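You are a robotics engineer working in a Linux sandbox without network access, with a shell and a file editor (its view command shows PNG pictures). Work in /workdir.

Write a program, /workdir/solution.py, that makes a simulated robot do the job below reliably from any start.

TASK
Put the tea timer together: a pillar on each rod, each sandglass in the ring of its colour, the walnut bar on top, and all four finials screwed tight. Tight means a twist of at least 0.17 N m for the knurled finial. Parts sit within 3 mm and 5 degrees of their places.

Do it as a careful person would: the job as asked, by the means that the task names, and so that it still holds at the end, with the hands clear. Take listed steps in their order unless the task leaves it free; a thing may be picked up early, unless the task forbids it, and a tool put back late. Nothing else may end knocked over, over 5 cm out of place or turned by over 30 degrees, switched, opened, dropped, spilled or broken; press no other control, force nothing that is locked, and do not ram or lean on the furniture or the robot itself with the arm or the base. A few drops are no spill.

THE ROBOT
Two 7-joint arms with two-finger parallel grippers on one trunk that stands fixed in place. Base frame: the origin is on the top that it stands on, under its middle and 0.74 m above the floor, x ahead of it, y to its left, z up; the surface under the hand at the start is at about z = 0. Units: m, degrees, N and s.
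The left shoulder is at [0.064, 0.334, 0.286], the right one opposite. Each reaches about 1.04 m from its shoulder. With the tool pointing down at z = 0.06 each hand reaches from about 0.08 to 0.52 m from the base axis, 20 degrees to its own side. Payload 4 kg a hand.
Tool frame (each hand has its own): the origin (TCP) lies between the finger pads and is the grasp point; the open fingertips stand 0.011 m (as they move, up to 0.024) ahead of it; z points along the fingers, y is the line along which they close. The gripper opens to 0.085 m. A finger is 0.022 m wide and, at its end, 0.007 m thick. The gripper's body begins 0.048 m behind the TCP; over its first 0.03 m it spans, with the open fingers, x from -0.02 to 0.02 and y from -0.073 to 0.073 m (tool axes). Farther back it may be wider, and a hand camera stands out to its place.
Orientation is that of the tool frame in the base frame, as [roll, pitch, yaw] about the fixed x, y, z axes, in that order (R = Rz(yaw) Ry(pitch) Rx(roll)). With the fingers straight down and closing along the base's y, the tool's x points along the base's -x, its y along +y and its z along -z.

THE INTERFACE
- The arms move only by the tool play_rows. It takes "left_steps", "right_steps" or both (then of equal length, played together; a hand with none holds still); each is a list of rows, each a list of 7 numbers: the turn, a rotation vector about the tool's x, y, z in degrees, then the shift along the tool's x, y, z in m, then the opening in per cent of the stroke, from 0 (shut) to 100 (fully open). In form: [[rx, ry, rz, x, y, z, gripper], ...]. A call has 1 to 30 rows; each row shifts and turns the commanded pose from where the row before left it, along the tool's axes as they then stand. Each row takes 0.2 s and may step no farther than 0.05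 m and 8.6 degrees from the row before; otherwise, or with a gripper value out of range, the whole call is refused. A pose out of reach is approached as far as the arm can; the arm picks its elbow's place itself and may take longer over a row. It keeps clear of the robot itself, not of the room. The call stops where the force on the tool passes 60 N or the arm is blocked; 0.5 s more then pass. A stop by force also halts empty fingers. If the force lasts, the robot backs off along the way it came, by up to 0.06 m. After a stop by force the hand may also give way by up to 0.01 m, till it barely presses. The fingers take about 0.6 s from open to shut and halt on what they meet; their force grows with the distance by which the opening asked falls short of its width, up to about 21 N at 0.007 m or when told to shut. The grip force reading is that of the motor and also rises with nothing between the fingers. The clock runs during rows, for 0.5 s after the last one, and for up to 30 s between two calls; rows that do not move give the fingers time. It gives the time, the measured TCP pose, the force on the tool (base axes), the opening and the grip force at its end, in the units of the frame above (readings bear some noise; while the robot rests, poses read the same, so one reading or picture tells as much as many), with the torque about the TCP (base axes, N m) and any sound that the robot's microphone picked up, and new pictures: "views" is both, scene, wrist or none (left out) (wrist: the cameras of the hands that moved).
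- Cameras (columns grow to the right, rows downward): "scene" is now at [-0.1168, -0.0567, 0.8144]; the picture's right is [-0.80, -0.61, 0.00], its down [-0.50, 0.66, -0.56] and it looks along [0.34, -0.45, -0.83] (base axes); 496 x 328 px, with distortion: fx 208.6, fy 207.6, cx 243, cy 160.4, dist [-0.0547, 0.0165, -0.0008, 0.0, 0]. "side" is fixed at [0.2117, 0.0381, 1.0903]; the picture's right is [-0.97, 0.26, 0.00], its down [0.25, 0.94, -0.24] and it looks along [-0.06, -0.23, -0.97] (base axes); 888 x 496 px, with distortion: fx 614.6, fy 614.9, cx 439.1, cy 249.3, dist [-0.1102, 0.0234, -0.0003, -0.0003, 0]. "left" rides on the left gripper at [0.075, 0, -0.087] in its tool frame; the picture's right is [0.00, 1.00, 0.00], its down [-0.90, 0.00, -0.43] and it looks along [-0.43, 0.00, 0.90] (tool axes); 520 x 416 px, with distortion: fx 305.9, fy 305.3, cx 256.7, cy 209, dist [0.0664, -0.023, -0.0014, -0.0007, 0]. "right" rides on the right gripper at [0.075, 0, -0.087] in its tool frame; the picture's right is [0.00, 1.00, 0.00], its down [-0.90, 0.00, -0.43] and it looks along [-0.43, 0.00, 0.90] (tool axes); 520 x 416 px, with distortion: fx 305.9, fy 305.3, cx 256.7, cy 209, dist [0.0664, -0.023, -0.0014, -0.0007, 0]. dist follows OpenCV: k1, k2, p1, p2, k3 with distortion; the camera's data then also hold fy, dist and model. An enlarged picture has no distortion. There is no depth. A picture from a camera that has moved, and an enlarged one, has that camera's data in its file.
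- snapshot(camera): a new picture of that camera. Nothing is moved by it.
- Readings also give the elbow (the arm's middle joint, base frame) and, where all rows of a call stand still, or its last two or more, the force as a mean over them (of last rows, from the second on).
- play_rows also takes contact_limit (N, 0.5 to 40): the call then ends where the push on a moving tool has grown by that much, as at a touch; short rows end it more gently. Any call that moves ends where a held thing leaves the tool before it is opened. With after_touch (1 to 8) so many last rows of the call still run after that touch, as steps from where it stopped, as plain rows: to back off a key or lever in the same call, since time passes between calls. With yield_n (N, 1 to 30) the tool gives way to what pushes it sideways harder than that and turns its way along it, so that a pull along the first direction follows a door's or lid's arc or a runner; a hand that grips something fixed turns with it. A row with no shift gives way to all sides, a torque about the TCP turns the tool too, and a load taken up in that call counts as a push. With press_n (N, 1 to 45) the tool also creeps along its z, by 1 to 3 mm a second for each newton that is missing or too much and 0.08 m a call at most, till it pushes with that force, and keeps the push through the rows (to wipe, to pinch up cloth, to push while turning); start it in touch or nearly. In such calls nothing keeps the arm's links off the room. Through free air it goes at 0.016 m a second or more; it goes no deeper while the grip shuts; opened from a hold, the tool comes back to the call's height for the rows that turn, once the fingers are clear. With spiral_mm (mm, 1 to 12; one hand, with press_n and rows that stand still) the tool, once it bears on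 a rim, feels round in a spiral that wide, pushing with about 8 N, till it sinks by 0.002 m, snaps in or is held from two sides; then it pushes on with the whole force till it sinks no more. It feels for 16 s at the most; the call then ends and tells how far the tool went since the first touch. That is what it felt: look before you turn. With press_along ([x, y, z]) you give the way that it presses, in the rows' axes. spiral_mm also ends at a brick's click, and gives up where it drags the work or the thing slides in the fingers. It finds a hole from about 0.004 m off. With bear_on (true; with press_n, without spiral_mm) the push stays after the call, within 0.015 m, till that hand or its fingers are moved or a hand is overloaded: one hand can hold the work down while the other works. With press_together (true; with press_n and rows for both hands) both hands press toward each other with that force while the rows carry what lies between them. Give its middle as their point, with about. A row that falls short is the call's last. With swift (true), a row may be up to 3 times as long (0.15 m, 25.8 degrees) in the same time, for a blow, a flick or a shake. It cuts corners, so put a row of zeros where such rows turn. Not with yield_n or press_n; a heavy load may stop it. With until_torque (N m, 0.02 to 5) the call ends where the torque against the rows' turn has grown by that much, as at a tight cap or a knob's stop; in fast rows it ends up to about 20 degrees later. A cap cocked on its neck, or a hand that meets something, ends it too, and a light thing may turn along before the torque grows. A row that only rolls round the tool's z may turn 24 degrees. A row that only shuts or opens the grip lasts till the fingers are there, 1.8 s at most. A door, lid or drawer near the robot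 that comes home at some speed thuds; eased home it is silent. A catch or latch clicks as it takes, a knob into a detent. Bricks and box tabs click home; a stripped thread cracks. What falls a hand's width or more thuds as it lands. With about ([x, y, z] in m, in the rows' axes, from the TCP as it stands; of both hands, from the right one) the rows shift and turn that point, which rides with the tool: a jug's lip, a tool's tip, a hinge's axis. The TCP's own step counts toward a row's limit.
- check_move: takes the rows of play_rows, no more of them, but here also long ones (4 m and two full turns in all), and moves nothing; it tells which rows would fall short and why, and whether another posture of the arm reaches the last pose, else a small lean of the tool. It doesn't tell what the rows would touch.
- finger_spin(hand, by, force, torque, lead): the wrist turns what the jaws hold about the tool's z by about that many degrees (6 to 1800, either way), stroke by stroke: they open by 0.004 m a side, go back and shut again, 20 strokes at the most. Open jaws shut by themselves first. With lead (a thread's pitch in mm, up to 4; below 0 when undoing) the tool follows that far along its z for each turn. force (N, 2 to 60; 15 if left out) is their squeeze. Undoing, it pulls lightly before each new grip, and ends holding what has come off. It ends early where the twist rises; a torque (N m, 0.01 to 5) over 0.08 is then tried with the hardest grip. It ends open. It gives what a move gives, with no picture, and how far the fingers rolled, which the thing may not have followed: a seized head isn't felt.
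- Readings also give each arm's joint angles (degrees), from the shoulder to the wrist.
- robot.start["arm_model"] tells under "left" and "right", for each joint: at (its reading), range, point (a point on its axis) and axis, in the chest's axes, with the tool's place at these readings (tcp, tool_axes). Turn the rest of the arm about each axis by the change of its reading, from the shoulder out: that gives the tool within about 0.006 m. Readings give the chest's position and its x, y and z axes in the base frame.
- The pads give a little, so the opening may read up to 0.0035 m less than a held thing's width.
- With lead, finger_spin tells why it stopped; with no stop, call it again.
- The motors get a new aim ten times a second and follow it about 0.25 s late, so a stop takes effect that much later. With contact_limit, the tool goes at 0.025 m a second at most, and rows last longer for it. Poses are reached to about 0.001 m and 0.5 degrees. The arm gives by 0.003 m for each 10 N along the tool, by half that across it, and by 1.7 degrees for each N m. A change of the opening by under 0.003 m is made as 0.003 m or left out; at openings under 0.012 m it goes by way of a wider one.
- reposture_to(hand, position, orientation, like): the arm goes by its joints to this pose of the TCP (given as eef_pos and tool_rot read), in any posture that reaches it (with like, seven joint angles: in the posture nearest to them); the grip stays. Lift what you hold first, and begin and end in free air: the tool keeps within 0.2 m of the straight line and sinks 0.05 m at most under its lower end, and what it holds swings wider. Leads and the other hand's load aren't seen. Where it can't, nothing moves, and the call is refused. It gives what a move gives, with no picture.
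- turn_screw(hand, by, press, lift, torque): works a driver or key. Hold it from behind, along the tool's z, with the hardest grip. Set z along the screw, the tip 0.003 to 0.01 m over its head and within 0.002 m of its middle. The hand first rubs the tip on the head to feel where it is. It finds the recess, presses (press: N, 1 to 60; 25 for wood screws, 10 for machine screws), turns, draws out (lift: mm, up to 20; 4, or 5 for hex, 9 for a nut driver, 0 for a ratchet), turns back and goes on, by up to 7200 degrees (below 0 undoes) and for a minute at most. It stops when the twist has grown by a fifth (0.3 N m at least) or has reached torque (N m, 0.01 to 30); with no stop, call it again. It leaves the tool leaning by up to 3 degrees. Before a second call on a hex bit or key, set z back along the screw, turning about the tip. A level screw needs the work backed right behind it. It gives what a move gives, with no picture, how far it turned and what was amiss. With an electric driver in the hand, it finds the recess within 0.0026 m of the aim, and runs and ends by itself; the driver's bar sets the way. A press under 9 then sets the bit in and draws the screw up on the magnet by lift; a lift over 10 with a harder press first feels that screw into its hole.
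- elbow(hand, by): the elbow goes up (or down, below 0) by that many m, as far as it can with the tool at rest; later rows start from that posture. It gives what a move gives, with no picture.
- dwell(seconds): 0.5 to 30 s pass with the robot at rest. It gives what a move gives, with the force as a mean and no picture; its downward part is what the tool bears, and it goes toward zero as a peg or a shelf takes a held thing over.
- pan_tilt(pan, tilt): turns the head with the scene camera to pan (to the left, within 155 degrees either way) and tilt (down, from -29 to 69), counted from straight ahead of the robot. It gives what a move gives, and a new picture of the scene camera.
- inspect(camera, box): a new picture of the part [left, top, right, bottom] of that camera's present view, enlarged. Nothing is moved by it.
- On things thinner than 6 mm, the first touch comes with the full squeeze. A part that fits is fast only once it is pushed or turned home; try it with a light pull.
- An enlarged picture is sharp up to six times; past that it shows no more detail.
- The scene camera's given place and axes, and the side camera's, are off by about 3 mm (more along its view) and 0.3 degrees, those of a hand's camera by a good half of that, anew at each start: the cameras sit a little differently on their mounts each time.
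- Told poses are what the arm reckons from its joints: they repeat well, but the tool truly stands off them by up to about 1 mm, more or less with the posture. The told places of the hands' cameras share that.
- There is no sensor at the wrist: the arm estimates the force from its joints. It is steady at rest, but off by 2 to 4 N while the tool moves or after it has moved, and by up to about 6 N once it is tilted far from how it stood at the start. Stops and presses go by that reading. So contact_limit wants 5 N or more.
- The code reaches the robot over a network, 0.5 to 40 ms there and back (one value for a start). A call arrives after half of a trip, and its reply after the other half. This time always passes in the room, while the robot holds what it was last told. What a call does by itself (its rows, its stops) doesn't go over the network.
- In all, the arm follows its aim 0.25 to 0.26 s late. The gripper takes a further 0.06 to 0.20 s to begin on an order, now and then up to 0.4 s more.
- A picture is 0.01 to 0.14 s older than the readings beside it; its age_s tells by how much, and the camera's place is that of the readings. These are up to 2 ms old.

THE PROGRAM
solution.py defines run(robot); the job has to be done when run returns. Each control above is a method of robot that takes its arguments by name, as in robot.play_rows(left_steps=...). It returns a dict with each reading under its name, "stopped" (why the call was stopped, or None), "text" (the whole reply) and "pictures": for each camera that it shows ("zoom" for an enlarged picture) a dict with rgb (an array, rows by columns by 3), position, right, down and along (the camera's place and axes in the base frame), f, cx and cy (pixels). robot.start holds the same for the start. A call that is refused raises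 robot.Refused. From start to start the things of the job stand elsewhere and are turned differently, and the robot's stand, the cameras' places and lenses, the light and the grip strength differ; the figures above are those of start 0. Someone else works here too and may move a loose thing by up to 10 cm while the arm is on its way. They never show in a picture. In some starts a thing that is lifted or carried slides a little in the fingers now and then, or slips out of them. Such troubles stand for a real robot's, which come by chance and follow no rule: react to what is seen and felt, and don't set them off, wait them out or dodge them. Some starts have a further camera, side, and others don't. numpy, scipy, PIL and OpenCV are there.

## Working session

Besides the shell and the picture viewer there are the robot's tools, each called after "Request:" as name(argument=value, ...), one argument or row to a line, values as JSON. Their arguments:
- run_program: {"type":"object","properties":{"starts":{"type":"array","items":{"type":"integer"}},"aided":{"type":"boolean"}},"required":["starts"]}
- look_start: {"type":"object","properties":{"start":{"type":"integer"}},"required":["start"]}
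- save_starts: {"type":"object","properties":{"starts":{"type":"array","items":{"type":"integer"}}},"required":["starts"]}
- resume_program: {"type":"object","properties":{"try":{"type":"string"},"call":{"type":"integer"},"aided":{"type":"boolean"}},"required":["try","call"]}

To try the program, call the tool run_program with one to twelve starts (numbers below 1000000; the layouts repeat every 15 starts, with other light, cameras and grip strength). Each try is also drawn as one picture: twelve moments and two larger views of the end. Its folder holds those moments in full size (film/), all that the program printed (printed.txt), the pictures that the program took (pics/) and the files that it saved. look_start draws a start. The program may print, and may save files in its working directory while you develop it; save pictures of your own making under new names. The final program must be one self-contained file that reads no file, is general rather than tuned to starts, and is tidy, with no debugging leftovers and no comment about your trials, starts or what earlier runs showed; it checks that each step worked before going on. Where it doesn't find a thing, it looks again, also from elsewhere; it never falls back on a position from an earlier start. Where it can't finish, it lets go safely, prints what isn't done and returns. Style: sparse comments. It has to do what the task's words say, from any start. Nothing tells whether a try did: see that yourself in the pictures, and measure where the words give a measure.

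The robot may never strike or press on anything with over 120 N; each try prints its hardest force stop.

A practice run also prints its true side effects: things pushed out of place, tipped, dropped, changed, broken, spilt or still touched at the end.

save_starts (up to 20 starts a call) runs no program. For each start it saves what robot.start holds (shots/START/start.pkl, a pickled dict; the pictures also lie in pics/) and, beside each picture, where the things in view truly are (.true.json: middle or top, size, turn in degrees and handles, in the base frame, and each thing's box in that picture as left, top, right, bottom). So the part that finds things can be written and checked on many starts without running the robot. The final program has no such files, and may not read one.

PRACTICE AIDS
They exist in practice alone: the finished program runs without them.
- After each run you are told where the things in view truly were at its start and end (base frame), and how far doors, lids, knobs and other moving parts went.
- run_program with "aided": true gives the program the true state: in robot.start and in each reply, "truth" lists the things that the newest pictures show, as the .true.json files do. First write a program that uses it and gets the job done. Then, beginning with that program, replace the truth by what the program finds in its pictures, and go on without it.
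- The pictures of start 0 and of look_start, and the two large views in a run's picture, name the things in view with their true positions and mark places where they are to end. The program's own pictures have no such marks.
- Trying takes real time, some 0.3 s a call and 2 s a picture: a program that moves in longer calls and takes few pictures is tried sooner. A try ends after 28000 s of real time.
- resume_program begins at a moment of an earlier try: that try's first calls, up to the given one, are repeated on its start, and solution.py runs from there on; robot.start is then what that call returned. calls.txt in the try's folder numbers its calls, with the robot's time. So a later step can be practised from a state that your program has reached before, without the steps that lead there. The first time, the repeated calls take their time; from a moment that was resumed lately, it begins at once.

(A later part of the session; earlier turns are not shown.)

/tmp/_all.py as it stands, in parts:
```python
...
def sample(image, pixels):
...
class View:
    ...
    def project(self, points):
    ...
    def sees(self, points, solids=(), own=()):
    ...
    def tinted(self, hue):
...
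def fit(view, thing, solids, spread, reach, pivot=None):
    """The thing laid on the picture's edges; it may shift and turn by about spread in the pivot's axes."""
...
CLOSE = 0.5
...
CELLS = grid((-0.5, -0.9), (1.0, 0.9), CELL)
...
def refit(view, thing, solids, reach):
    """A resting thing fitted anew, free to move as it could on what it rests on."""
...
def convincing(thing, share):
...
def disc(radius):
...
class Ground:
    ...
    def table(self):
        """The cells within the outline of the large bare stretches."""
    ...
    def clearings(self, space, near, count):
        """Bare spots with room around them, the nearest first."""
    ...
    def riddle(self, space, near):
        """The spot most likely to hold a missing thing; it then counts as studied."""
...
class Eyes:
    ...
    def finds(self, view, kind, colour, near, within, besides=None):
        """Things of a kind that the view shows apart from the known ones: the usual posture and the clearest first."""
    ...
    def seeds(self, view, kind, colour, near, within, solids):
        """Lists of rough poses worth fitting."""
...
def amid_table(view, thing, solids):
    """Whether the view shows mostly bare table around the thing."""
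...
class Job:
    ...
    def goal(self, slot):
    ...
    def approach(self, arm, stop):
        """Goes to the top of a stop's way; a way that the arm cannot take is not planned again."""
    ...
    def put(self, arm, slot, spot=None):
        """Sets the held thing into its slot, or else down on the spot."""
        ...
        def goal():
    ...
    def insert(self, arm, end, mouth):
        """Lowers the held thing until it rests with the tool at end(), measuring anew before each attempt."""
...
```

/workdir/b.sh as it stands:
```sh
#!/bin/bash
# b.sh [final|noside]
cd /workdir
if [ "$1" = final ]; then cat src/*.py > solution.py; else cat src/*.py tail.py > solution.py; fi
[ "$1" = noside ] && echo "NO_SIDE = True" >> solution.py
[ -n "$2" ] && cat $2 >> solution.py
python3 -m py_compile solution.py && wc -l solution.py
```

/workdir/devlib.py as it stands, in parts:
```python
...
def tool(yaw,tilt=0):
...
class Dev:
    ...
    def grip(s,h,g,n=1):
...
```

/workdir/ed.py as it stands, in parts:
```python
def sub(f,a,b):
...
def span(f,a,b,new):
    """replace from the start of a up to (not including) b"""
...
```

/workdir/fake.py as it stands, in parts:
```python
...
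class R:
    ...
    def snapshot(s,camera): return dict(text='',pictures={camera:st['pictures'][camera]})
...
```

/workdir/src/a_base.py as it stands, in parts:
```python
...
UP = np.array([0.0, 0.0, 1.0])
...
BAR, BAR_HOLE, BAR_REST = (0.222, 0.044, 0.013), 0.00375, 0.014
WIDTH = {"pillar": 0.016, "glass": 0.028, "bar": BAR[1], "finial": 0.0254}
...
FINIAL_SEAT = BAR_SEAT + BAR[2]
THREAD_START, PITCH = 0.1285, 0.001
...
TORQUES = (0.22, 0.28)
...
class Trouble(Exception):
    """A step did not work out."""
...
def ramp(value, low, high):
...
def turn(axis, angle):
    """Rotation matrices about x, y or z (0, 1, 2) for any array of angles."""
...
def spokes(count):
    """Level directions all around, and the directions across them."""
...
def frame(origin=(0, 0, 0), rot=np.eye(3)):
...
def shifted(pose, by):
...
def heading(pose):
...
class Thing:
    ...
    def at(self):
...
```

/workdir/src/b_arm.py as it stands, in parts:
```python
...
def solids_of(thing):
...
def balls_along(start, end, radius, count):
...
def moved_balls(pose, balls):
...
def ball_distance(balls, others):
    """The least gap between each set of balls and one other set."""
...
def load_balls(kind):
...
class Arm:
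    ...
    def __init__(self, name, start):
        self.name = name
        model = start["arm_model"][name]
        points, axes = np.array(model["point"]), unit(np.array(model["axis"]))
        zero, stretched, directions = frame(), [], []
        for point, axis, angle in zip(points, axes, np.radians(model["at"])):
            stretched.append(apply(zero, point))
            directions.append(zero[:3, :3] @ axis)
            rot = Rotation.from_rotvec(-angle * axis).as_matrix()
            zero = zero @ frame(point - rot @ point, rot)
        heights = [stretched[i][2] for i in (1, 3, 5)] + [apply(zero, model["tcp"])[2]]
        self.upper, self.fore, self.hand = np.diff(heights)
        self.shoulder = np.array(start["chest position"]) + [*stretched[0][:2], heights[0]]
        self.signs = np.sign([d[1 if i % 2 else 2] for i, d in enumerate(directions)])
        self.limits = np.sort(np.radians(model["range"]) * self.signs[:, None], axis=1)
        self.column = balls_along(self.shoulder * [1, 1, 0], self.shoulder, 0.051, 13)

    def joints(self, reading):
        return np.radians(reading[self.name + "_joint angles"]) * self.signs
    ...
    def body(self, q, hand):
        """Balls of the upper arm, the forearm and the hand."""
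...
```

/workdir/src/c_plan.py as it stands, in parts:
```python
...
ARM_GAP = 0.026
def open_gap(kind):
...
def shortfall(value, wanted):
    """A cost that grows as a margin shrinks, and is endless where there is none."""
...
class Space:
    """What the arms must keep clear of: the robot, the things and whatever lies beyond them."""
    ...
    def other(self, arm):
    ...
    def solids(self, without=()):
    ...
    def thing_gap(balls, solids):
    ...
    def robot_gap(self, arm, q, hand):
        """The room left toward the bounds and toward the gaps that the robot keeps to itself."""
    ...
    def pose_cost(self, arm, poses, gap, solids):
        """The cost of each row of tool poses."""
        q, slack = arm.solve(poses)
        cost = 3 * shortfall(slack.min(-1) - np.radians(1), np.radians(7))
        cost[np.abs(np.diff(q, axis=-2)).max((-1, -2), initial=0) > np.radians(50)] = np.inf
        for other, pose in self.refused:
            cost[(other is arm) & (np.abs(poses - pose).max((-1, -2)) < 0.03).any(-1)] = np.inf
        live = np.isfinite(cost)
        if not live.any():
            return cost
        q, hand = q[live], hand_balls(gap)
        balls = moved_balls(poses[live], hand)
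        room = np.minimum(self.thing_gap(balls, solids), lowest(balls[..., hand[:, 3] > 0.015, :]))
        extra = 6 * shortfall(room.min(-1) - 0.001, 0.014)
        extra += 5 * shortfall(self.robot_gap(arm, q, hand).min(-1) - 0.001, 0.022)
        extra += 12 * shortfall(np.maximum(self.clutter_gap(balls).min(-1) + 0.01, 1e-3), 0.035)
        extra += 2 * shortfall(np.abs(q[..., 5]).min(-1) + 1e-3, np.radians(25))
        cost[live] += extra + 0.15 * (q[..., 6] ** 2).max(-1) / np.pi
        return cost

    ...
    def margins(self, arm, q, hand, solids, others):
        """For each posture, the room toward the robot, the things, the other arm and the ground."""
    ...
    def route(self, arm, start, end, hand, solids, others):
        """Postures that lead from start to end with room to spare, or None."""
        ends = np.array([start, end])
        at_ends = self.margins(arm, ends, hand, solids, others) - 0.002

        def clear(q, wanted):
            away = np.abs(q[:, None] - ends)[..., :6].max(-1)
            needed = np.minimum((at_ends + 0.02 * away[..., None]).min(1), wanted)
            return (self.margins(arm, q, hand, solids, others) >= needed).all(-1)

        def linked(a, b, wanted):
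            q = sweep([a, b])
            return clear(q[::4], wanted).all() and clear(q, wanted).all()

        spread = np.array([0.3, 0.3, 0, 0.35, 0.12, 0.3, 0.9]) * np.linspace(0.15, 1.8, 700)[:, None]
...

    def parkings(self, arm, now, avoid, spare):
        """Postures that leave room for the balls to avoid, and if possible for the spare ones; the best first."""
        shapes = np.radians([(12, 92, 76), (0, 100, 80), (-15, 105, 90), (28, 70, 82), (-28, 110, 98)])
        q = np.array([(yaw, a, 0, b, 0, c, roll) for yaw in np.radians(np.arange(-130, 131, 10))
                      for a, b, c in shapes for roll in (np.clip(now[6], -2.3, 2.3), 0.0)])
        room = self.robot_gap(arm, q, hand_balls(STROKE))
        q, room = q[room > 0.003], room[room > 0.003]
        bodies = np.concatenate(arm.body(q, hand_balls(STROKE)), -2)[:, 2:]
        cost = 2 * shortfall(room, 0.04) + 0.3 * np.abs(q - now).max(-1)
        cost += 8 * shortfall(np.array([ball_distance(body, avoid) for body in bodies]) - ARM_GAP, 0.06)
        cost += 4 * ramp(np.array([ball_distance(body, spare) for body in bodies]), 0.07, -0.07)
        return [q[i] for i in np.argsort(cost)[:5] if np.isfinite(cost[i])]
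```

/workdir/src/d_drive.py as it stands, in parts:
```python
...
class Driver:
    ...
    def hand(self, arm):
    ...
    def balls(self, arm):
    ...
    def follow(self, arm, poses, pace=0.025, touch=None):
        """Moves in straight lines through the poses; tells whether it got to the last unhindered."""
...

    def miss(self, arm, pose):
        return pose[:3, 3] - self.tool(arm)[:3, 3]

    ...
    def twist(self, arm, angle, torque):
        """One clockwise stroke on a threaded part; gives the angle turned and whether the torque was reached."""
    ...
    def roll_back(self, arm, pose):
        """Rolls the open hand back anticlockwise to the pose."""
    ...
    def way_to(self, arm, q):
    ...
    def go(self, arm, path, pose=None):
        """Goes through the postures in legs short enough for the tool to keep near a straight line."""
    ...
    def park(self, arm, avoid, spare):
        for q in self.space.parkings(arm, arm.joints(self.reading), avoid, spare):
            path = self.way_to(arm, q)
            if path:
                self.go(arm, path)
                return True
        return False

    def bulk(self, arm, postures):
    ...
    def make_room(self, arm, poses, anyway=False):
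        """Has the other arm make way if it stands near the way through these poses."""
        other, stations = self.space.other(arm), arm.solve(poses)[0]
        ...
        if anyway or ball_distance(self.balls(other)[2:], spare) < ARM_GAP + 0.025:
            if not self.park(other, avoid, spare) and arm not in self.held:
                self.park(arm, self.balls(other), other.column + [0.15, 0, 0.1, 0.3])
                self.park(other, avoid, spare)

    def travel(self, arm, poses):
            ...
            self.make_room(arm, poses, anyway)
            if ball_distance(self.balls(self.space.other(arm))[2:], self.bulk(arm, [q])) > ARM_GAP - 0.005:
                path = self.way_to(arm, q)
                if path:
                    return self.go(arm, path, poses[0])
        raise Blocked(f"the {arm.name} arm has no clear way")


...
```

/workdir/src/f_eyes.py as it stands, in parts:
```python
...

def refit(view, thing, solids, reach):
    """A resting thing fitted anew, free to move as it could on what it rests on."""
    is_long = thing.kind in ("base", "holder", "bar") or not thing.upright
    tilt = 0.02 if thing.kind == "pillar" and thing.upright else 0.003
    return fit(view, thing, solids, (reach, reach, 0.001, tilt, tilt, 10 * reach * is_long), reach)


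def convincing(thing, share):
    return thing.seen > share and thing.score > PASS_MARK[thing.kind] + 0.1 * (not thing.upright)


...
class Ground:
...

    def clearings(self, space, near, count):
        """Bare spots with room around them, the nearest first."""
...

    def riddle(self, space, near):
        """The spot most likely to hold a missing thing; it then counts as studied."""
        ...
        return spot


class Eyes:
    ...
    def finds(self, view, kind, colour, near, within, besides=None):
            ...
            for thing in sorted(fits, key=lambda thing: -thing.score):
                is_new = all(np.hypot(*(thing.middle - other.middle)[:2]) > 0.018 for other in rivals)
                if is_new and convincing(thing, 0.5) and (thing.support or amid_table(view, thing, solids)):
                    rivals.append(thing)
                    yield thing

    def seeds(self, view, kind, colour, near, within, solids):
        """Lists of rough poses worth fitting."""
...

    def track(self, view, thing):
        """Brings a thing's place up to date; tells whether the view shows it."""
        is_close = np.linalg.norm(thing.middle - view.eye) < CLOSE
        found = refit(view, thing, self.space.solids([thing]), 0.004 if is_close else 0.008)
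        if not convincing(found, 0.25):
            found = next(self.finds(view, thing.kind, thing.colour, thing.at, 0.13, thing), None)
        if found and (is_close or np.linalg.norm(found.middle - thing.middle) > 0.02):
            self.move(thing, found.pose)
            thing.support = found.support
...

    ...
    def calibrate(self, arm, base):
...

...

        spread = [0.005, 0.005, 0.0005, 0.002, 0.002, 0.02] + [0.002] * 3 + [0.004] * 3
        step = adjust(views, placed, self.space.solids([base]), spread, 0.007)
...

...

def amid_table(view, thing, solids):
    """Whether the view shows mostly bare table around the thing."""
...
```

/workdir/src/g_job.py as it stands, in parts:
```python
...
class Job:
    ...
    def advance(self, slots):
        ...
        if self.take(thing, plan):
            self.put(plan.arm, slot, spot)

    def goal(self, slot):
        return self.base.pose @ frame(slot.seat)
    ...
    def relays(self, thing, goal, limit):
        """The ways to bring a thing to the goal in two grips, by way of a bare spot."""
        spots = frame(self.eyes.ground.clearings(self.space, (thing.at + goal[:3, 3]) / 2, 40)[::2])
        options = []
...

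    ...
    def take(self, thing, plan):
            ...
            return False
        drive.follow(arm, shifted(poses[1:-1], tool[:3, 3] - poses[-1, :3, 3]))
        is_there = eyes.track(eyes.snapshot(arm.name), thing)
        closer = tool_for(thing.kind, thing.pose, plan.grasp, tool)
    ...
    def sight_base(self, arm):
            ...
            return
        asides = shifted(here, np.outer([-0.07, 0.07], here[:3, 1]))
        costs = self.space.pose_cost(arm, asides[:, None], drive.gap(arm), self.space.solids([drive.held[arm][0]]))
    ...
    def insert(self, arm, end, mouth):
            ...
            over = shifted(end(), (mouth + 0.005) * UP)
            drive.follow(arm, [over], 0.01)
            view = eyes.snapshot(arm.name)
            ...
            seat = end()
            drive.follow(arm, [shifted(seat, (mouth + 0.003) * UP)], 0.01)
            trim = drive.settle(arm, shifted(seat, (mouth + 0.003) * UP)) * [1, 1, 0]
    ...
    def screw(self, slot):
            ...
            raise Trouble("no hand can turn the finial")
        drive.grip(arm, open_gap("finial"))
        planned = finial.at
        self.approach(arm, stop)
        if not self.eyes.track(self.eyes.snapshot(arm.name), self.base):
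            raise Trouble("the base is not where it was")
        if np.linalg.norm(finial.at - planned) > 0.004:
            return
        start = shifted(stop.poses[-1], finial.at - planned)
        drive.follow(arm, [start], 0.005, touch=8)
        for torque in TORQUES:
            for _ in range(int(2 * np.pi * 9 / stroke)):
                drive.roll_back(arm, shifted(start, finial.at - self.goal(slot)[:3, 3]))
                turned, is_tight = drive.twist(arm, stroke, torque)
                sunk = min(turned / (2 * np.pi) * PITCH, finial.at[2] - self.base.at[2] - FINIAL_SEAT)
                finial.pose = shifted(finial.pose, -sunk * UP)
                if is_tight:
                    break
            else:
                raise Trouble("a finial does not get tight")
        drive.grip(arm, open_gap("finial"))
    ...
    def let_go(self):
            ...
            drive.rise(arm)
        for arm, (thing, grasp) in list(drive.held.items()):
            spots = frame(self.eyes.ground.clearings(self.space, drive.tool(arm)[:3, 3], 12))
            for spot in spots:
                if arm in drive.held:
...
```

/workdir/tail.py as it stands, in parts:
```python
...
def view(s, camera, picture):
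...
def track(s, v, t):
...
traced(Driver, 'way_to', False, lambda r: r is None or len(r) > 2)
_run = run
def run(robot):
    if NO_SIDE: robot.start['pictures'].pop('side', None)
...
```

```bash
cd /workdir && sed -n '633,665p' runs/011_start0/log.txt | cut -c1-190; sed -n '478,492p' runs/011_start0/log.txt | cut -c1-170
```

```text
    > put(right, None, [ 0.34 -0.22  0.  ])
      > approach(right, stop([ 0.343 -0.22   0.016],cost 0.0))
        293 reposture_to r 398.1 [0.3429, -0.2193, 0.1765] [179.6, 9.9, 0.0] F [-1.4, -1.2, -2.4] T 0.0 gap 0.044   [18.2, 16.4, -0.3, 115.0, -3.1, 58.2, -16.6]
      view79 call 295 right
      gauge walnut bar True sc 0.70/0.55 foot [ 0.1  0.2 15.7] d [-0.   0.1 -0.3] rot [-0.  0. -0.]
      > insert(right, , 0.0000)
        296 play_rows r 401.9 [0.3431, -0.2206, 0.0267] [179.8, 9.9, 0.0] F [-1.6, -1.1, 15.3] T 0.09 gap 0.0435   
        view80 call 297 right
        gauge walnut bar True sc 0.75/0.51 foot [-0.7  0.3 14. ] d [-0.8  0.  -1.8] rot [-0.  -6.2  0.1]
        EVENT gauge walnut bar True [-0.8  0.  -1.8] [-0. -6.  0.]
        298 play_rows r 402.9 [0.3427, -0.2205, 0.0236] [179.7, 3.7, 0.2] F [-0.4, -1.8, 11.6] T 0.19 gap 0.0435   
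        view81 call 299 right
        gauge walnut bar True sc 0.80/0.48 foot [-2.1 -0.  10.7] d [-1.4 -0.3 -3.3] rot [-0.  -6.2  0.2]
        EVENT gauge walnut bar True [-1.4 -0.3 -3.3] [-0. -6.  0.]
        300 play_rows r 404.1 [0.3414, -0.2205, 0.0226] [180.0, -2.2, 0.3] F [-2.8, 0.4, 20.8] T 0.0 gap 0.0435   
        view82 call 301 right
        gauge walnut bar True sc 0.82/0.42 foot [-2.4  0.1  8.9] d [-0.3  0.1 -1.8] rot [-0.  -5.7 -0.2]
        EVENT gauge walnut bar True [-0.3  0.1 -1.8] [-0. -6. -0.]
        302 play_rows r 405.1 [0.3394, -0.2203, 0.0235] [-180.0, -7.6, 0.3] F [-5.9, -0.8, 25.9] T -0.15 gap 0.0435   
        view83 call 303 right
        gauge walnut bar True sc 0.82/0.43 foot [-2.5  0.   8.6] d [-0.2 -0.  -0.3] rot [-0.  -4.9 -0.2]
        EVENT gauge walnut bar True [-0.2 -0.  -0.3] [-0. -5. -0.]
        304 play_rows r 408.4 [0.3376, -0.2199, 0.0241] [-179.9, -12.9, 0.4] F [-5.3, -3.0, 36.8] T 0.09 gap 0.0435   
        305 play_rows r 409.1 [0.3377, -0.2199, 0.024] [-179.9, -12.6, 0.4] F [-10.0, -3.7, 45.6] T 0.11 gap 0.0435   
        306 play_rows r 409.8 [0.3377, -0.2199, 0.024] [-179.9, -12.5, 0.4] F [-12.8, -4.4, 52.4] T 0.06 gap 0.0435   
        307 play_rows r 410.7 [0.3378, -0.2202, 0.0241] [-179.9, -12.2, 0.4] F [2.0, -0.3, 1.0] T -0.11 gap 0.0435  ['stops so far: 1, the hardest at 65 N', 'stopped in row 1 (right hand): t
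        308 play_rows r 411.7 [0.3377, -0.2202, 0.0241] [-179.9, -12.3, 0.4] F [1.5, 0.2, 1.3] T -0.18 gap 0.0435 {'contact_limit': 6.0} ['stops so far: 1, the hardest at 65 N', "stopped in 
        309 play_rows r 412.7 [0.3377, -0.2202, 0.0242] [-179.9, -12.3, 0.4] F [1.5, 0.3, 1.0] T -0.17 gap 0.0435 {'contact_limit': 6.0} ['stops so far: 1, the hardest at 65 N', "stopped in 
        lowered False [-6.9 -0.2 15.2]
        EVENT jam walnut bar 15.2
      < insert raised Trouble('the walnut bar would not go into its place')
      EVENT Trouble the walnut bar would not go into its place
    < put raised Trouble('the walnut bar would not go into its place')
    216 reposture_to r 293.8 [0.0323, -0.1242, 0.2507] [179.9, 10.0, 74.9] F [0.2, 2.3, 0.1] T 0.0 gap 0.0461   [88.6, -2.3, -4.1, 120.9, -3.3, 71.0, -16.4]
  view58 call 218 right
  track holder True sc 0.91/0.84 at [ 0.1273 -0.156   0.0003] d [1.3 0.9 0. ] tilt 0.1 yaw 48.73
  track yellow sandglass True sc 0.74/1.00 at [-0.0606 -0.1808 -0.0023] d [-0.4 -0.3 -1.1] tilt 0.2
  track red sandglass True sc 0.87/1.00 at [ 0.0298 -0.1259 -0.0038] d [-2.2 -1.2  0.6] tilt 0.2
  track red sandglass True sc 0.87/1.00 at [ 0.0298 -0.1257 -0.0035] d [0.  0.1 0.4] tilt 0.2
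  219 play_rows r 295.6 [0.0298, -0.1254, 0.124] [179.9, 10.2, 74.9] F [-0.3, -0.5, -0.4] T 0.13 gap 0.0461   
  view59 call 220 right
  track red sandglass True sc 0.79/1.00 at [ 0.0296 -0.1261 -0.0023] d [-0.2 -0.4  1.2] tilt 0.2
  221 play_rows r 297.6 [0.0297, -0.1259, 0.09] [179.9, 10.1, 74.8] F [-0.4, 0.6, 0.3] T 0.19 gap 0.0461 {'contact_limit': 8.0}  
  222 play_rows r 298.7 [0.0296, -0.126, 0.09] [179.9, 10.1, 74.8] F [-0.3, 0.5, 0.5] T 0.2 gap 0.0276   
  223 play_rows r 300.9 [0.0299, -0.1255, 0.2532] [179.9, 10.1, 74.8] F [0.0, 1.7, -1.9] T 0.0 gap 0.0276   
  view60 call 224 right
  gauge red sandglass True sc 0.74/0.88 foot [14.2  0.2 91.8] d [-1.7  0.2  0.9] rot [-0.1 -1.4  0. ]
< take = True
```

```bash
cd /workdir && cat > /tmp/e1.py <<'EOF'
import sys; sys.path.insert(0,'/workdir')
from ed import *
# ---- fix 1, 2, 4
span('f','def refit(','def convincing(','''def refit(view, thing, solids, reach):
    """A resting thing fitted anew, free to move as it could on what it rests on."""
    is_long = thing.kind in ("base", "holder", "bar") or not thing.upright
    tilt = 0.02 * (thing.kind == "pillar" and thing.support is not None)
    return fit(view, thing, solids, (reach, reach, 0, tilt, tilt, 10 * reach * is_long), reach)


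''')
span('f','                is_new = all(','    def seeds(','''                is_new = all(np.hypot(*(thing.middle - other.middle)[:2]) > 0.018 for other in rivals)
                if is_new and convincing(thing, 0.5) and (thing.support or stands_free(view, thing, solids)):
                    rivals.append(thing)
                    yield thing

''')
span('f','        is_close = np.linalg.norm(thing.middle - view.eye) < CLOSE\n        found','        if found and (is_close','''        is_close = np.linalg.norm(thing.middle - view.eye) < CLOSE
        near, far = [refit(view, thing, self.space.solids([thing]), reach) for reach in (0.003, 0.009)]
        found = far if far.score > near.score + 0.03 else near
        if not convincing(found, 0.1 if thing.kind == "base" else 0.25):
            found = next(self.finds(view, thing.kind, thing.colour, thing.at, 0.13, thing), None)
''')
sub('f','spread = [0.005, 0.005, 0.0005, 0.002, 0.002, 0.02] +','spread = [0.005, 0.005, 0, 0, 0, 0.02] +')
span('f','def amid_table(',None,'''def stands_free(view, thing, solids):
    """Whether the thing is clear of the solids, with mostly bare table around it."""
    if thing.kind in WIDTH and Space.thing_gap(moved_balls(thing.pose, load_balls(thing.kind)), solids) < -0.004:
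        return False
    reach = np.linalg.norm(solids_of(thing)[0][1][:2]) + 0.02 + 0.04 * (not thing.upright)
    points = thing.middle * [1, 1, 0] + reach * spokes(36)[0]
    points = points[view.sees(points, solids + solids_of(thing))]
    return (sample(view.tinted("table"), view.project(points)) > 0.5).sum() > 0.55 * len(points)
''')
# ---- fix 3
span('f','    def clearings(','    def riddle(','''    def clearings(self, space, thing, near, count):
        """Bare spots with room for the thing, the nearest first."""
        radius = 0.12 if thing.kind == "bar" else 0.04
        free = ndimage.binary_erosion(self.bare & self.table(), disc(radius)) & (self.room(space) > radius + 0.015)
        spots = CELLS[::4, ::4][free[::4, ::4]]
        spots = spots[np.argsort(np.linalg.norm(spots - near, axis=1))[:count]]
        rests = [shifted(rest.pose, BAR_REST * UP) for rest in space.things if (rest.kind, thing.kind) == ("rest", "bar")]
        return rests + list(frame(spots, turn(2, heading(thing.pose))))

''')
sub('g','''        spots = frame(self.eyes.ground.clearings(self.space, (thing.at + goal[:3, 3]) / 2, 40)[::2])''','''        spots = self.eyes.ground.clearings(self.space, thing, (thing.at + goal[:3, 3]) / 2, 40)[::2]''')
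sub('g','''            spots = frame(self.eyes.ground.clearings(self.space, drive.tool(arm)[:3, 3], 12))
            for spot in spots:''','''            for spot in self.eyes.ground.clearings(self.space, thing, thing.at, 12):''')
sub('g','for arm, (thing, grasp) in list(drive.held.items()):','for arm, (thing, _) in list(drive.held.items()):')
sub('g','''        drive.follow(arm, shifted(poses[1:-1], tool[:3, 3] - poses[-1, :3, 3]))
''','''        drive.glide(arm, shifted(poses[1:-1], tool[:3, 3] - poses[-1, :3, 3]))
''')
sub('g','drive.follow(arm, [over], 0.01)','drive.glide(arm, [over])')
sub('g','drive.follow(arm, [shifted(seat, (mouth + 0.003) * UP)], 0.01)','drive.glide(arm, [shifted(seat, (mouth + 0.003) * UP)])')
sub('d','''    def miss(self, arm, pose):''','''    def glide(self, arm, poses):
        """Moves gently through what should be free air."""
        if not self.follow(arm, poses, 0.01, touch=12):
            self.space.refused.append((arm, poses[0]))
            raise Trouble(f"the {arm.name} hand met something on its way")

    def miss(self, arm, pose):''')
sub('g','np.outer([-0.07, 0.07], here[:3, 1])','np.outer([-0.09, 0.09], here[:3, 1])')
# ---- fix 5
sub('c','''        cost[live] += extra + 0.15''','''        extra += 3 * ramp(ball_distance(np.concatenate(arm.body(q, hand), -2), self.other(arm).raised).min(-1), 0.05, -0.03)
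        cost[live] += extra + 0.3 * ramp(q[..., 1], 0.4, 1.4).max(-1) + 0.15''')
sub('b','''self.shoulder, 0.051, 13)
''','''self.shoulder, 0.051, 13)
        self.raised = balls_along(self.shoulder, self.shoulder + self.upper * UP, 0.054, 8)
''')
sub('c','''        at_ends = self.margins(arm, ends, hand, solids, others) - 0.002
''','''        at_ends = self.margins(arm, ends, hand, solids, others) - 0.002
        if at_ends[1, 2] < -0.007:
            return None
''')
sub('c','(at_ends + 0.02 * away[..., None])','(at_ends + 0.08 * away[..., None])')
span('c','    def parkings(',None,'''    def parkings(self, arm, now, hand, avoid, spare):
        """Postures that leave room for the balls to avoid, and if possible for the spare ones; the best first."""
        shapes = np.radians([(12, 92, 76), (0, 100, 80), (-15, 105, 90), (28, 70, 82), (-28, 110, 98)])
        q = np.array([(yaw, a, 0, b, 0, c, roll) for yaw in np.radians(np.arange(-130, 131, 10))
                      for a, b, c in shapes for roll in (np.clip(now[6], -2.3, 2.3), 0.0)])
        room = self.robot_gap(arm, q, hand)
        q, room = q[room > 0.003], room[room > 0.003]
        bodies = np.concatenate(arm.body(q, hand), -2)[:, 2:]
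        cost = 2 * shortfall(room, 0.04) + 0.3 * np.abs(q - now).max(-1)
        cost += 8 * shortfall(np.array([ball_distance(body, avoid) for body in bodies]) - ARM_GAP, 0.06)
        cost += 4 * ramp(np.array([ball_distance(body, spare) for body in bodies]), 0.07, -0.07)
        return [q[i] for i in np.argsort(cost)[:5] if np.isfinite(cost[i])]
''')
sub('d','''        for q in self.space.parkings(arm, arm.joints(self.reading), avoid, spare):''','''        avoid = np.concatenate([avoid, self.balls(self.space.other(arm))])
        for q in self.space.parkings(arm, arm.joints(self.reading), self.hand(arm), avoid, spare):''')
sub('d','''            if not self.park(other, avoid, spare) and arm not in self.held:
                self.park(arm, self.balls(other), other.column + [0.15, 0, 0.1, 0.3])''','''            if not self.park(other, avoid, spare):
                self.park(arm, other.column, other.column + [0.15, 0, 0.1, 0.3])''')
sub('d','''            if ball_distance(self.balls(self.space.other(arm))[2:], self.bulk(arm, [q])) > ARM_GAP - 0.005:
                path = self.way_to(arm, q)
                if path:
                    return self.go(arm, path, poses[0])
''','''            path = self.way_to(arm, q)
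            if path:
                return self.go(arm, path, poses[0])
''')
sub('g','''            self.put(plan.arm, slot, spot)
''','''            self.put(plan.arm, slot, spot)
            self.space.refused.clear()
''')
# ---- screw: aim from the finial's present place
span('g','        planned = finial.at\n','        drive.grip(arm, open_gap("finial"))\n        drive.follow(arm, [shifted(drive.aim','''        planned = finial.at
        self.approach(arm, stop)
        if not self.eyes.track(self.eyes.snapshot(arm.name), self.base):
            raise Trouble("the base is not where it was")
        if np.linalg.norm(finial.at - planned) > 0.004:
            return
        drive.glide(arm, [shifted(stop.poses[-1], finial.at - planned)])
        for torque in TORQUES:
            for _ in range(int(2 * np.pi * 9 / stroke)):
                drive.roll_back(arm, shifted(stop.poses[-1], finial.at - planned))
                turned, is_tight = drive.twist(arm, stroke, torque)
                sunk = min(turned / (2 * np.pi) * PITCH, finial.at[2] - FINIAL_SEAT)
                finial.pose = shifted(finial.pose, -sunk * UP)
                if is_tight:
                    break
            else:
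                raise Trouble("a finial does not get tight")
''')
# ---- dev guard
sub('tail.py','_run = run\n','''_recover, _choose = Job.recover, Job.choose
def recover(s, t):
    DEV['rec'] = DEV.get('rec', 0) + 1
    if DEV['rec'] > MAX_REC or s.drive.reading['time_s'] > 3000: raise Trouble('DEV GUARD ' + str(t))
    _recover(s, t)
def choose(s, slots):
    DEV['ch'] = DEV.get('ch', 0) + 1
    if DEV['ch'] > 26: DEV['rec'] = 99; raise Trouble('too many choices')
    return _choose(s, slots)
Job.recover, Job.choose, MAX_REC = recover, choose, 3
_run = run
''')
EOF
python3 /tmp/e1.py && ./b.sh dev && time python3 fake.py 1; tail -5 /tmp/fk/log.txt | cut -c1-200; grep -c NEW /tmp/fk/log.txt
```

```text
1817 solution.py
calls 13 cpu 20

  missing [('glass', 'green')] clutter 2350 [1.4s]
  view3 call 13 right
  missing [('glass', 'green')] clutter 2350 [1.4s]
  > look_at([0.07 0.01 0.  ])
    > let_go()
14reposture_to

real	0m12.664s
user	0m19.163s
sys	0m0.888s
```

Request:
run_program(
  starts=[0,1,9,2],
  aided=true,
)

```text
start 0: the program ran to its end; ended at 1949 s after 769 calls; force stops 0; side effects: none; picture: runs/013_start0/film.png
truly, at the start (base frame, m): brass pillar middle [0.069, -0.222, 0.055], turned -41.0 degrees; brass pillar middle [0.108, -0.178, 0.055], turned -41.0 degrees; brass pillar middle [0.146, -0.135, 0.055], turned -41.0 degrees; brass pillar middle [0.184, -0.091, 0.055], turned -41.0 degrees; green sandglass middle [0.135, -0.03, 0.048], turned -67.0 degrees; yellow sandglass middle [-0.08, -0.229, 0.048], turned -60.0 degrees; red sandglass middle [0.03, -0.125, 0.048], turned -44.0 degrees; walnut top bar middle [0.482, -0.443, 0.021], turned -53.0 degrees; knurled finial middle [0.33, -0.534, 0.013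], turned -64.0 degrees; knurled finial middle [0.437, -0.581, 0.013], turned -29.0 degrees; knurled finial middle [0.266, -0.465, 0.013], turned -46.0 degrees; knurled finial middle [0.306, -0.594, 0.013], turned -58.0 degrees; bar rest middle [0.482, -0.443, 0.007], turned -53.0 degrees; marble timer base middle [0.251, -0.308, 0.067], turned -45.0 degrees
truly, at the end (base frame, m): brass pillar middle [0.271, -0.331, 0.067], turned -176.0 degrees; brass pillar middle [0.229, -0.289, 0.067], turned -146.0 degrees; brass pillar middle [0.186, -0.247, 0.067], turned 34.0 degrees; brass pillar middle [0.313, -0.374, 0.067], turned -116.0 degrees; green sandglass middle [0.207, -0.268, 0.065], turned -36.0 degrees; yellow sandglass middle [0.25, -0.311, 0.065], turned 30.0 degrees; red sandglass middle [0.291, -0.353, 0.065], turned -135.0 degrees; walnut top bar middle [0.25, -0.31, 0.116], turned -45.0 degrees; knurled finial middle [0.33, -0.534, 0.013], turned -64.0 degrees; knurled finial middle [0.437, -0.581, 0.013], turned -29.0 degrees; knurled finial middle [0.266, -0.465, 0.013], turned -46.0 degrees; knurled finial middle [0.313, -0.374, 0.135], turned -74.0 degrees; marble timer base middle [0.249, -0.311, 0.067], turned -45.0 degrees; bar rest middle [0.482, -0.443, 0.007], turned -53.0 degrees; pillar holder middle [0.127, -0.157, 0.016], turned -41.0 degrees
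Stopped: DEV GUARD a finial does not get tight
Not done: finial, finial, finial, finial
calls 769 cpu 29
146:gauge green sandglass True [-1.6  1.3  2.5] [-0. -0.  0.]; 190:jam red sandglass 4.0; 195:jam red sandglass 3.9; 196:spiral; 212:gauge yellow sandglass True [-1.7 -0.1  1.9] [-0. -0. -0.]; 241:gauge walnut bar True [ 0.9 -0.1  3.8] [ 0. -4.  0.]; 367:Trouble a finial does not get tight; 472:Trouble a finial does not get tight; 594:Trouble a finial does not get tight; 766:Trouble a finial does not get tight

start 1: the program ran to its end; ended at 526 s after 323 calls; force stops 0; side effects: none; picture: runs/013_start1/film.png
truly, at the start (base frame, m): brass pillar middle [0.087, 0.185, 0.055], turned -90.0 degrees; brass pillar middle [0.145, 0.185, 0.055], turned -90.0 degrees; brass pillar middle [0.203, 0.185, 0.055], turned -90.0 degrees; brass pillar middle [0.261, 0.185, 0.055], turned -90.0 degrees; green sandglass middle [0.141, 0.377, 0.048], turned -95.0 degrees; yellow sandglass middle [0.014, 0.196, 0.048], turned -106.0 degrees; red sandglass middle [0.219, 0.341, 0.048], turned -82.0 degrees; walnut top bar middle [0.313, -0.286, 0.021], turned -92.0 degrees; knurled finial middle [-0.023, -0.102, 0.013], turned -72.0 degrees; knurled finial middle [0.01, -0.25, 0.013], turned -108.0 degrees; knurled finial middle [0.169, -0.198, 0.013], turned -84.0 degrees; knurled finial middle [0.246, -0.142, 0.013], turned -127.0 degrees; marble timer base middle [0.16, 0.005, 0.067], turned -90.0 degrees; pillar holder middle [0.174, 0.185, 0.016], turned -90.0 degrees; teak slat middle [0.335, 0.655, 0.021], turned -90.0 degrees; teak slat middle [0.26, 0.655, 0.021], turned -90.0 degrees
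truly, at the end (base frame, m): brass pillar middle [0.161, 0.095, 0.067], turned 30.0 degrees; brass pillar middle [0.16, -0.025, 0.067], turned -75.0 degrees; brass pillar middle [0.16, -0.085, 0.067], turned -75.0 degrees; brass pillar middle [0.161, 0.035, 0.067], turned -90.0 degrees; green sandglass middle [0.141, 0.377, 0.048], turned -95.0 degrees; yellow sandglass middle [0.014, 0.196, 0.048], turned -106.0 degrees; red sandglass middle [0.16, -0.054, 0.065], turned 53.0 degrees; walnut top bar middle [0.313, -0.286, 0.021], turned -92.0 degrees; knurled finial middle [-0.023, -0.102, 0.013], turned -72.0 degrees; knurled finial middle [0.01, -0.25, 0.013], turned -108.0 degrees; knurled finial middle [0.169, -0.198, 0.013], turned -84.0 degrees; knurled finial middle [0.246, -0.142, 0.013], turned -127.0 degrees; pillar holder middle [0.174, 0.185, 0.016], turned -90.0 degrees; copper pipe middle [0.11, 0.525, 0.108], turned -90.0 degrees; marble timer base middle [0.16, 0.005, 0.067], turned -90.0 degrees; teak slat middle [0.335, 0.655, 0.021], turned -90.0 degrees
Stopped: DEV GUARD too many choices
Not done: green sandglass, yellow sandglass, walnut bar, finial, finial, finial, finial
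calls 323 cpu 65

start 9: the program ran to its end; ended at 1519 s after 700 calls; force stops 0; side effects: none; picture: runs/013_start9/film.png
truly, at the start (base frame, m): brass pillar middle [0.06, 0.16, 0.055], turned -94.0 degrees; brass pillar middle [0.118, 0.155, 0.055], turned -94.0 degrees; brass pillar middle [0.176, 0.151, 0.055], turned -94.0 degrees; brass pillar middle [0.234, 0.146, 0.055], turned -94.0 degrees; green sandglass middle [0.308, 0.173, 0.048], turned -63.0 degrees; yellow sandglass middle [0.035, 0.248, 0.048], turned -118.0 degrees; red sandglass middle [0.194, 0.269, 0.048], turned -64.0 degrees; walnut top bar middle [0.292, -0.303, 0.021], turned -88.0 degrees; knurled finial middle [0.065, -0.189, 0.013], turned -88.0 degrees; knurled finial middle [0.02, -0.259, 0.013], turned -101.0 degrees; knurled finial middle [0.124, -0.265, 0.013], turned -54.0 degrees; knurled finial middle [0.068, -0.254, 0.013], turned -76.0 degrees; teak slat middle [0.335, 0.555, 0.021], turned -90.0 degrees; bar rest middle [0.292, -0.303, 0.007], turned -88.0 degrees; teak slat middle [0.26, 0.555, 0.021], turned -90.0 degrees; slat rest middle [0.26, 0.555, 0.007], turned -90.0 degrees
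truly, at the end (base frame, m): brass pillar middle [0.16, -0.005, 0.067], turned -50.0 degrees; brass pillar middle [0.16, -0.065, 0.067], turned -65.0 degrees; brass pillar middle [0.159, -0.125, 0.067], turned -109.0 degrees; brass pillar middle [0.159, -0.185, 0.067], turned -125.0 degrees; green sandglass middle [0.16, -0.036, 0.065], turned -108.0 degrees; yellow sandglass middle [0.16, -0.096, 0.065], turned -89.0 degrees; red sandglass middle [0.16, -0.154, 0.065], turned -4.0 degrees; walnut top bar middle [0.16, -0.094, 0.116], turned -90.0 degrees; knurled finial middle [0.16, -0.005, 0.135], turned 40.0 degrees; knurled finial middle [0.16, -0.125, 0.135], turned 48.0 degrees; knurled finial middle [0.124, -0.265, 0.013], turned -54.0 degrees; knurled finial middle [0.16, -0.065, 0.135], turned 140.0 degrees; marble timer base middle [0.16, -0.095, 0.067], turned -90.0 degrees; pillar holder middle [0.147, 0.153, 0.016], turned -94.0 degrees; bar rest middle [0.293, -0.303, 0.007], turned -88.0 degrees
Stopped: DEV GUARD no way was found to bring a finial to its place
Not done: finial
calls 700 cpu 45
209:jam yellow sandglass 5.2; 371:Trouble the base is not where it was; 529:Trouble the base is not where it was; 683:Trouble no way was found to bring a finial to its place; 698:Trouble no way was found to bring a finial to its place

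start 2: the program ran to its end; ended at 3386 s after 1140 calls; force stops 0; side effects: none; picture: runs/013_start2/film.png
truly, at the start (base frame, m): brass pillar middle [0.078, -0.186, 0.055], turned -42.0 degrees; brass pillar middle [0.117, -0.143, 0.055], turned -42.0 degrees; brass pillar middle [0.156, -0.1, 0.055], turned -42.0 degrees; brass pillar middle [0.194, -0.057, 0.055], turned -42.0 degrees; green sandglass middle [0.129, 0.037, 0.048], turned -17.0 degrees; yellow sandglass middle [-0.009, -0.278, 0.048], turned -16.0 degrees; red sandglass middle [0.067, -0.062, 0.048], turned -56.0 degrees; walnut top bar middle [0.48, -0.426, 0.021], turned -62.0 degrees; knurled finial middle [0.297, -0.477, 0.013], turned -77.0 degrees; knurled finial middle [0.458, -0.562, 0.013], turned -45.0 degrees; knurled finial middle [0.331, -0.539, 0.013], turned -20.0 degrees; knurled finial middle [0.262, -0.518, 0.013], turned -46.0 degrees; bar rest middle [0.48, -0.426, 0.007], turned -62.0 degrees; marble timer base middle [0.251, -0.308, 0.067], turned -45.0 degrees
truly, at the end (base frame, m): brass pillar middle [0.188, -0.244, 0.067], turned -102.0 degrees; brass pillar middle [0.23, -0.286, 0.067], turned -43.0 degrees; brass pillar middle [0.271, -0.329, 0.067], turned -103.0 degrees; brass pillar middle [0.313, -0.371, 0.067], turned -118.0 degrees; green sandglass middle [0.209, -0.265, 0.065], turned 72.0 degrees; yellow sandglass middle [0.251, -0.308, 0.065], turned 178.0 degrees; red sandglass middle [0.293, -0.351, 0.065], turned 168.0 degrees; walnut top bar middle [0.251, -0.307, 0.116], turned -46.0 degrees; knurled finial middle [0.188, -0.243, 0.135], turned -35.0 degrees; knurled finial middle [0.314, -0.372, 0.135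], turned -68.0 degrees; knurled finial middle [0.23, -0.286, 0.135], turned 32.0 degrees; knurled finial middle [0.272, -0.329, 0.135], turned -97.0 degrees; marble timer base middle [0.251, -0.307, 0.067], turned -46.0 degrees; pillar holder middle [0.136, -0.122, 0.016], turned -42.0 degrees; bar rest middle [0.48, -0.426, 0.007], turned -62.0 degrees; copper pipe middle [-0.152, 0.025, 0.108], turned -45.0 degrees
Stopped: DEV GUARD a finial does not get tight
Not done: finial
calls 1140 cpu 33
178:gauge red sandglass True [-1.5 -0.2  2.2] [ 0. -0.  0.]; 273:jam finial 3.1; 631:jam finial 4.2; 1005:Trouble a finial does not get tight; 1137:Trouble a finial does not get tight
```

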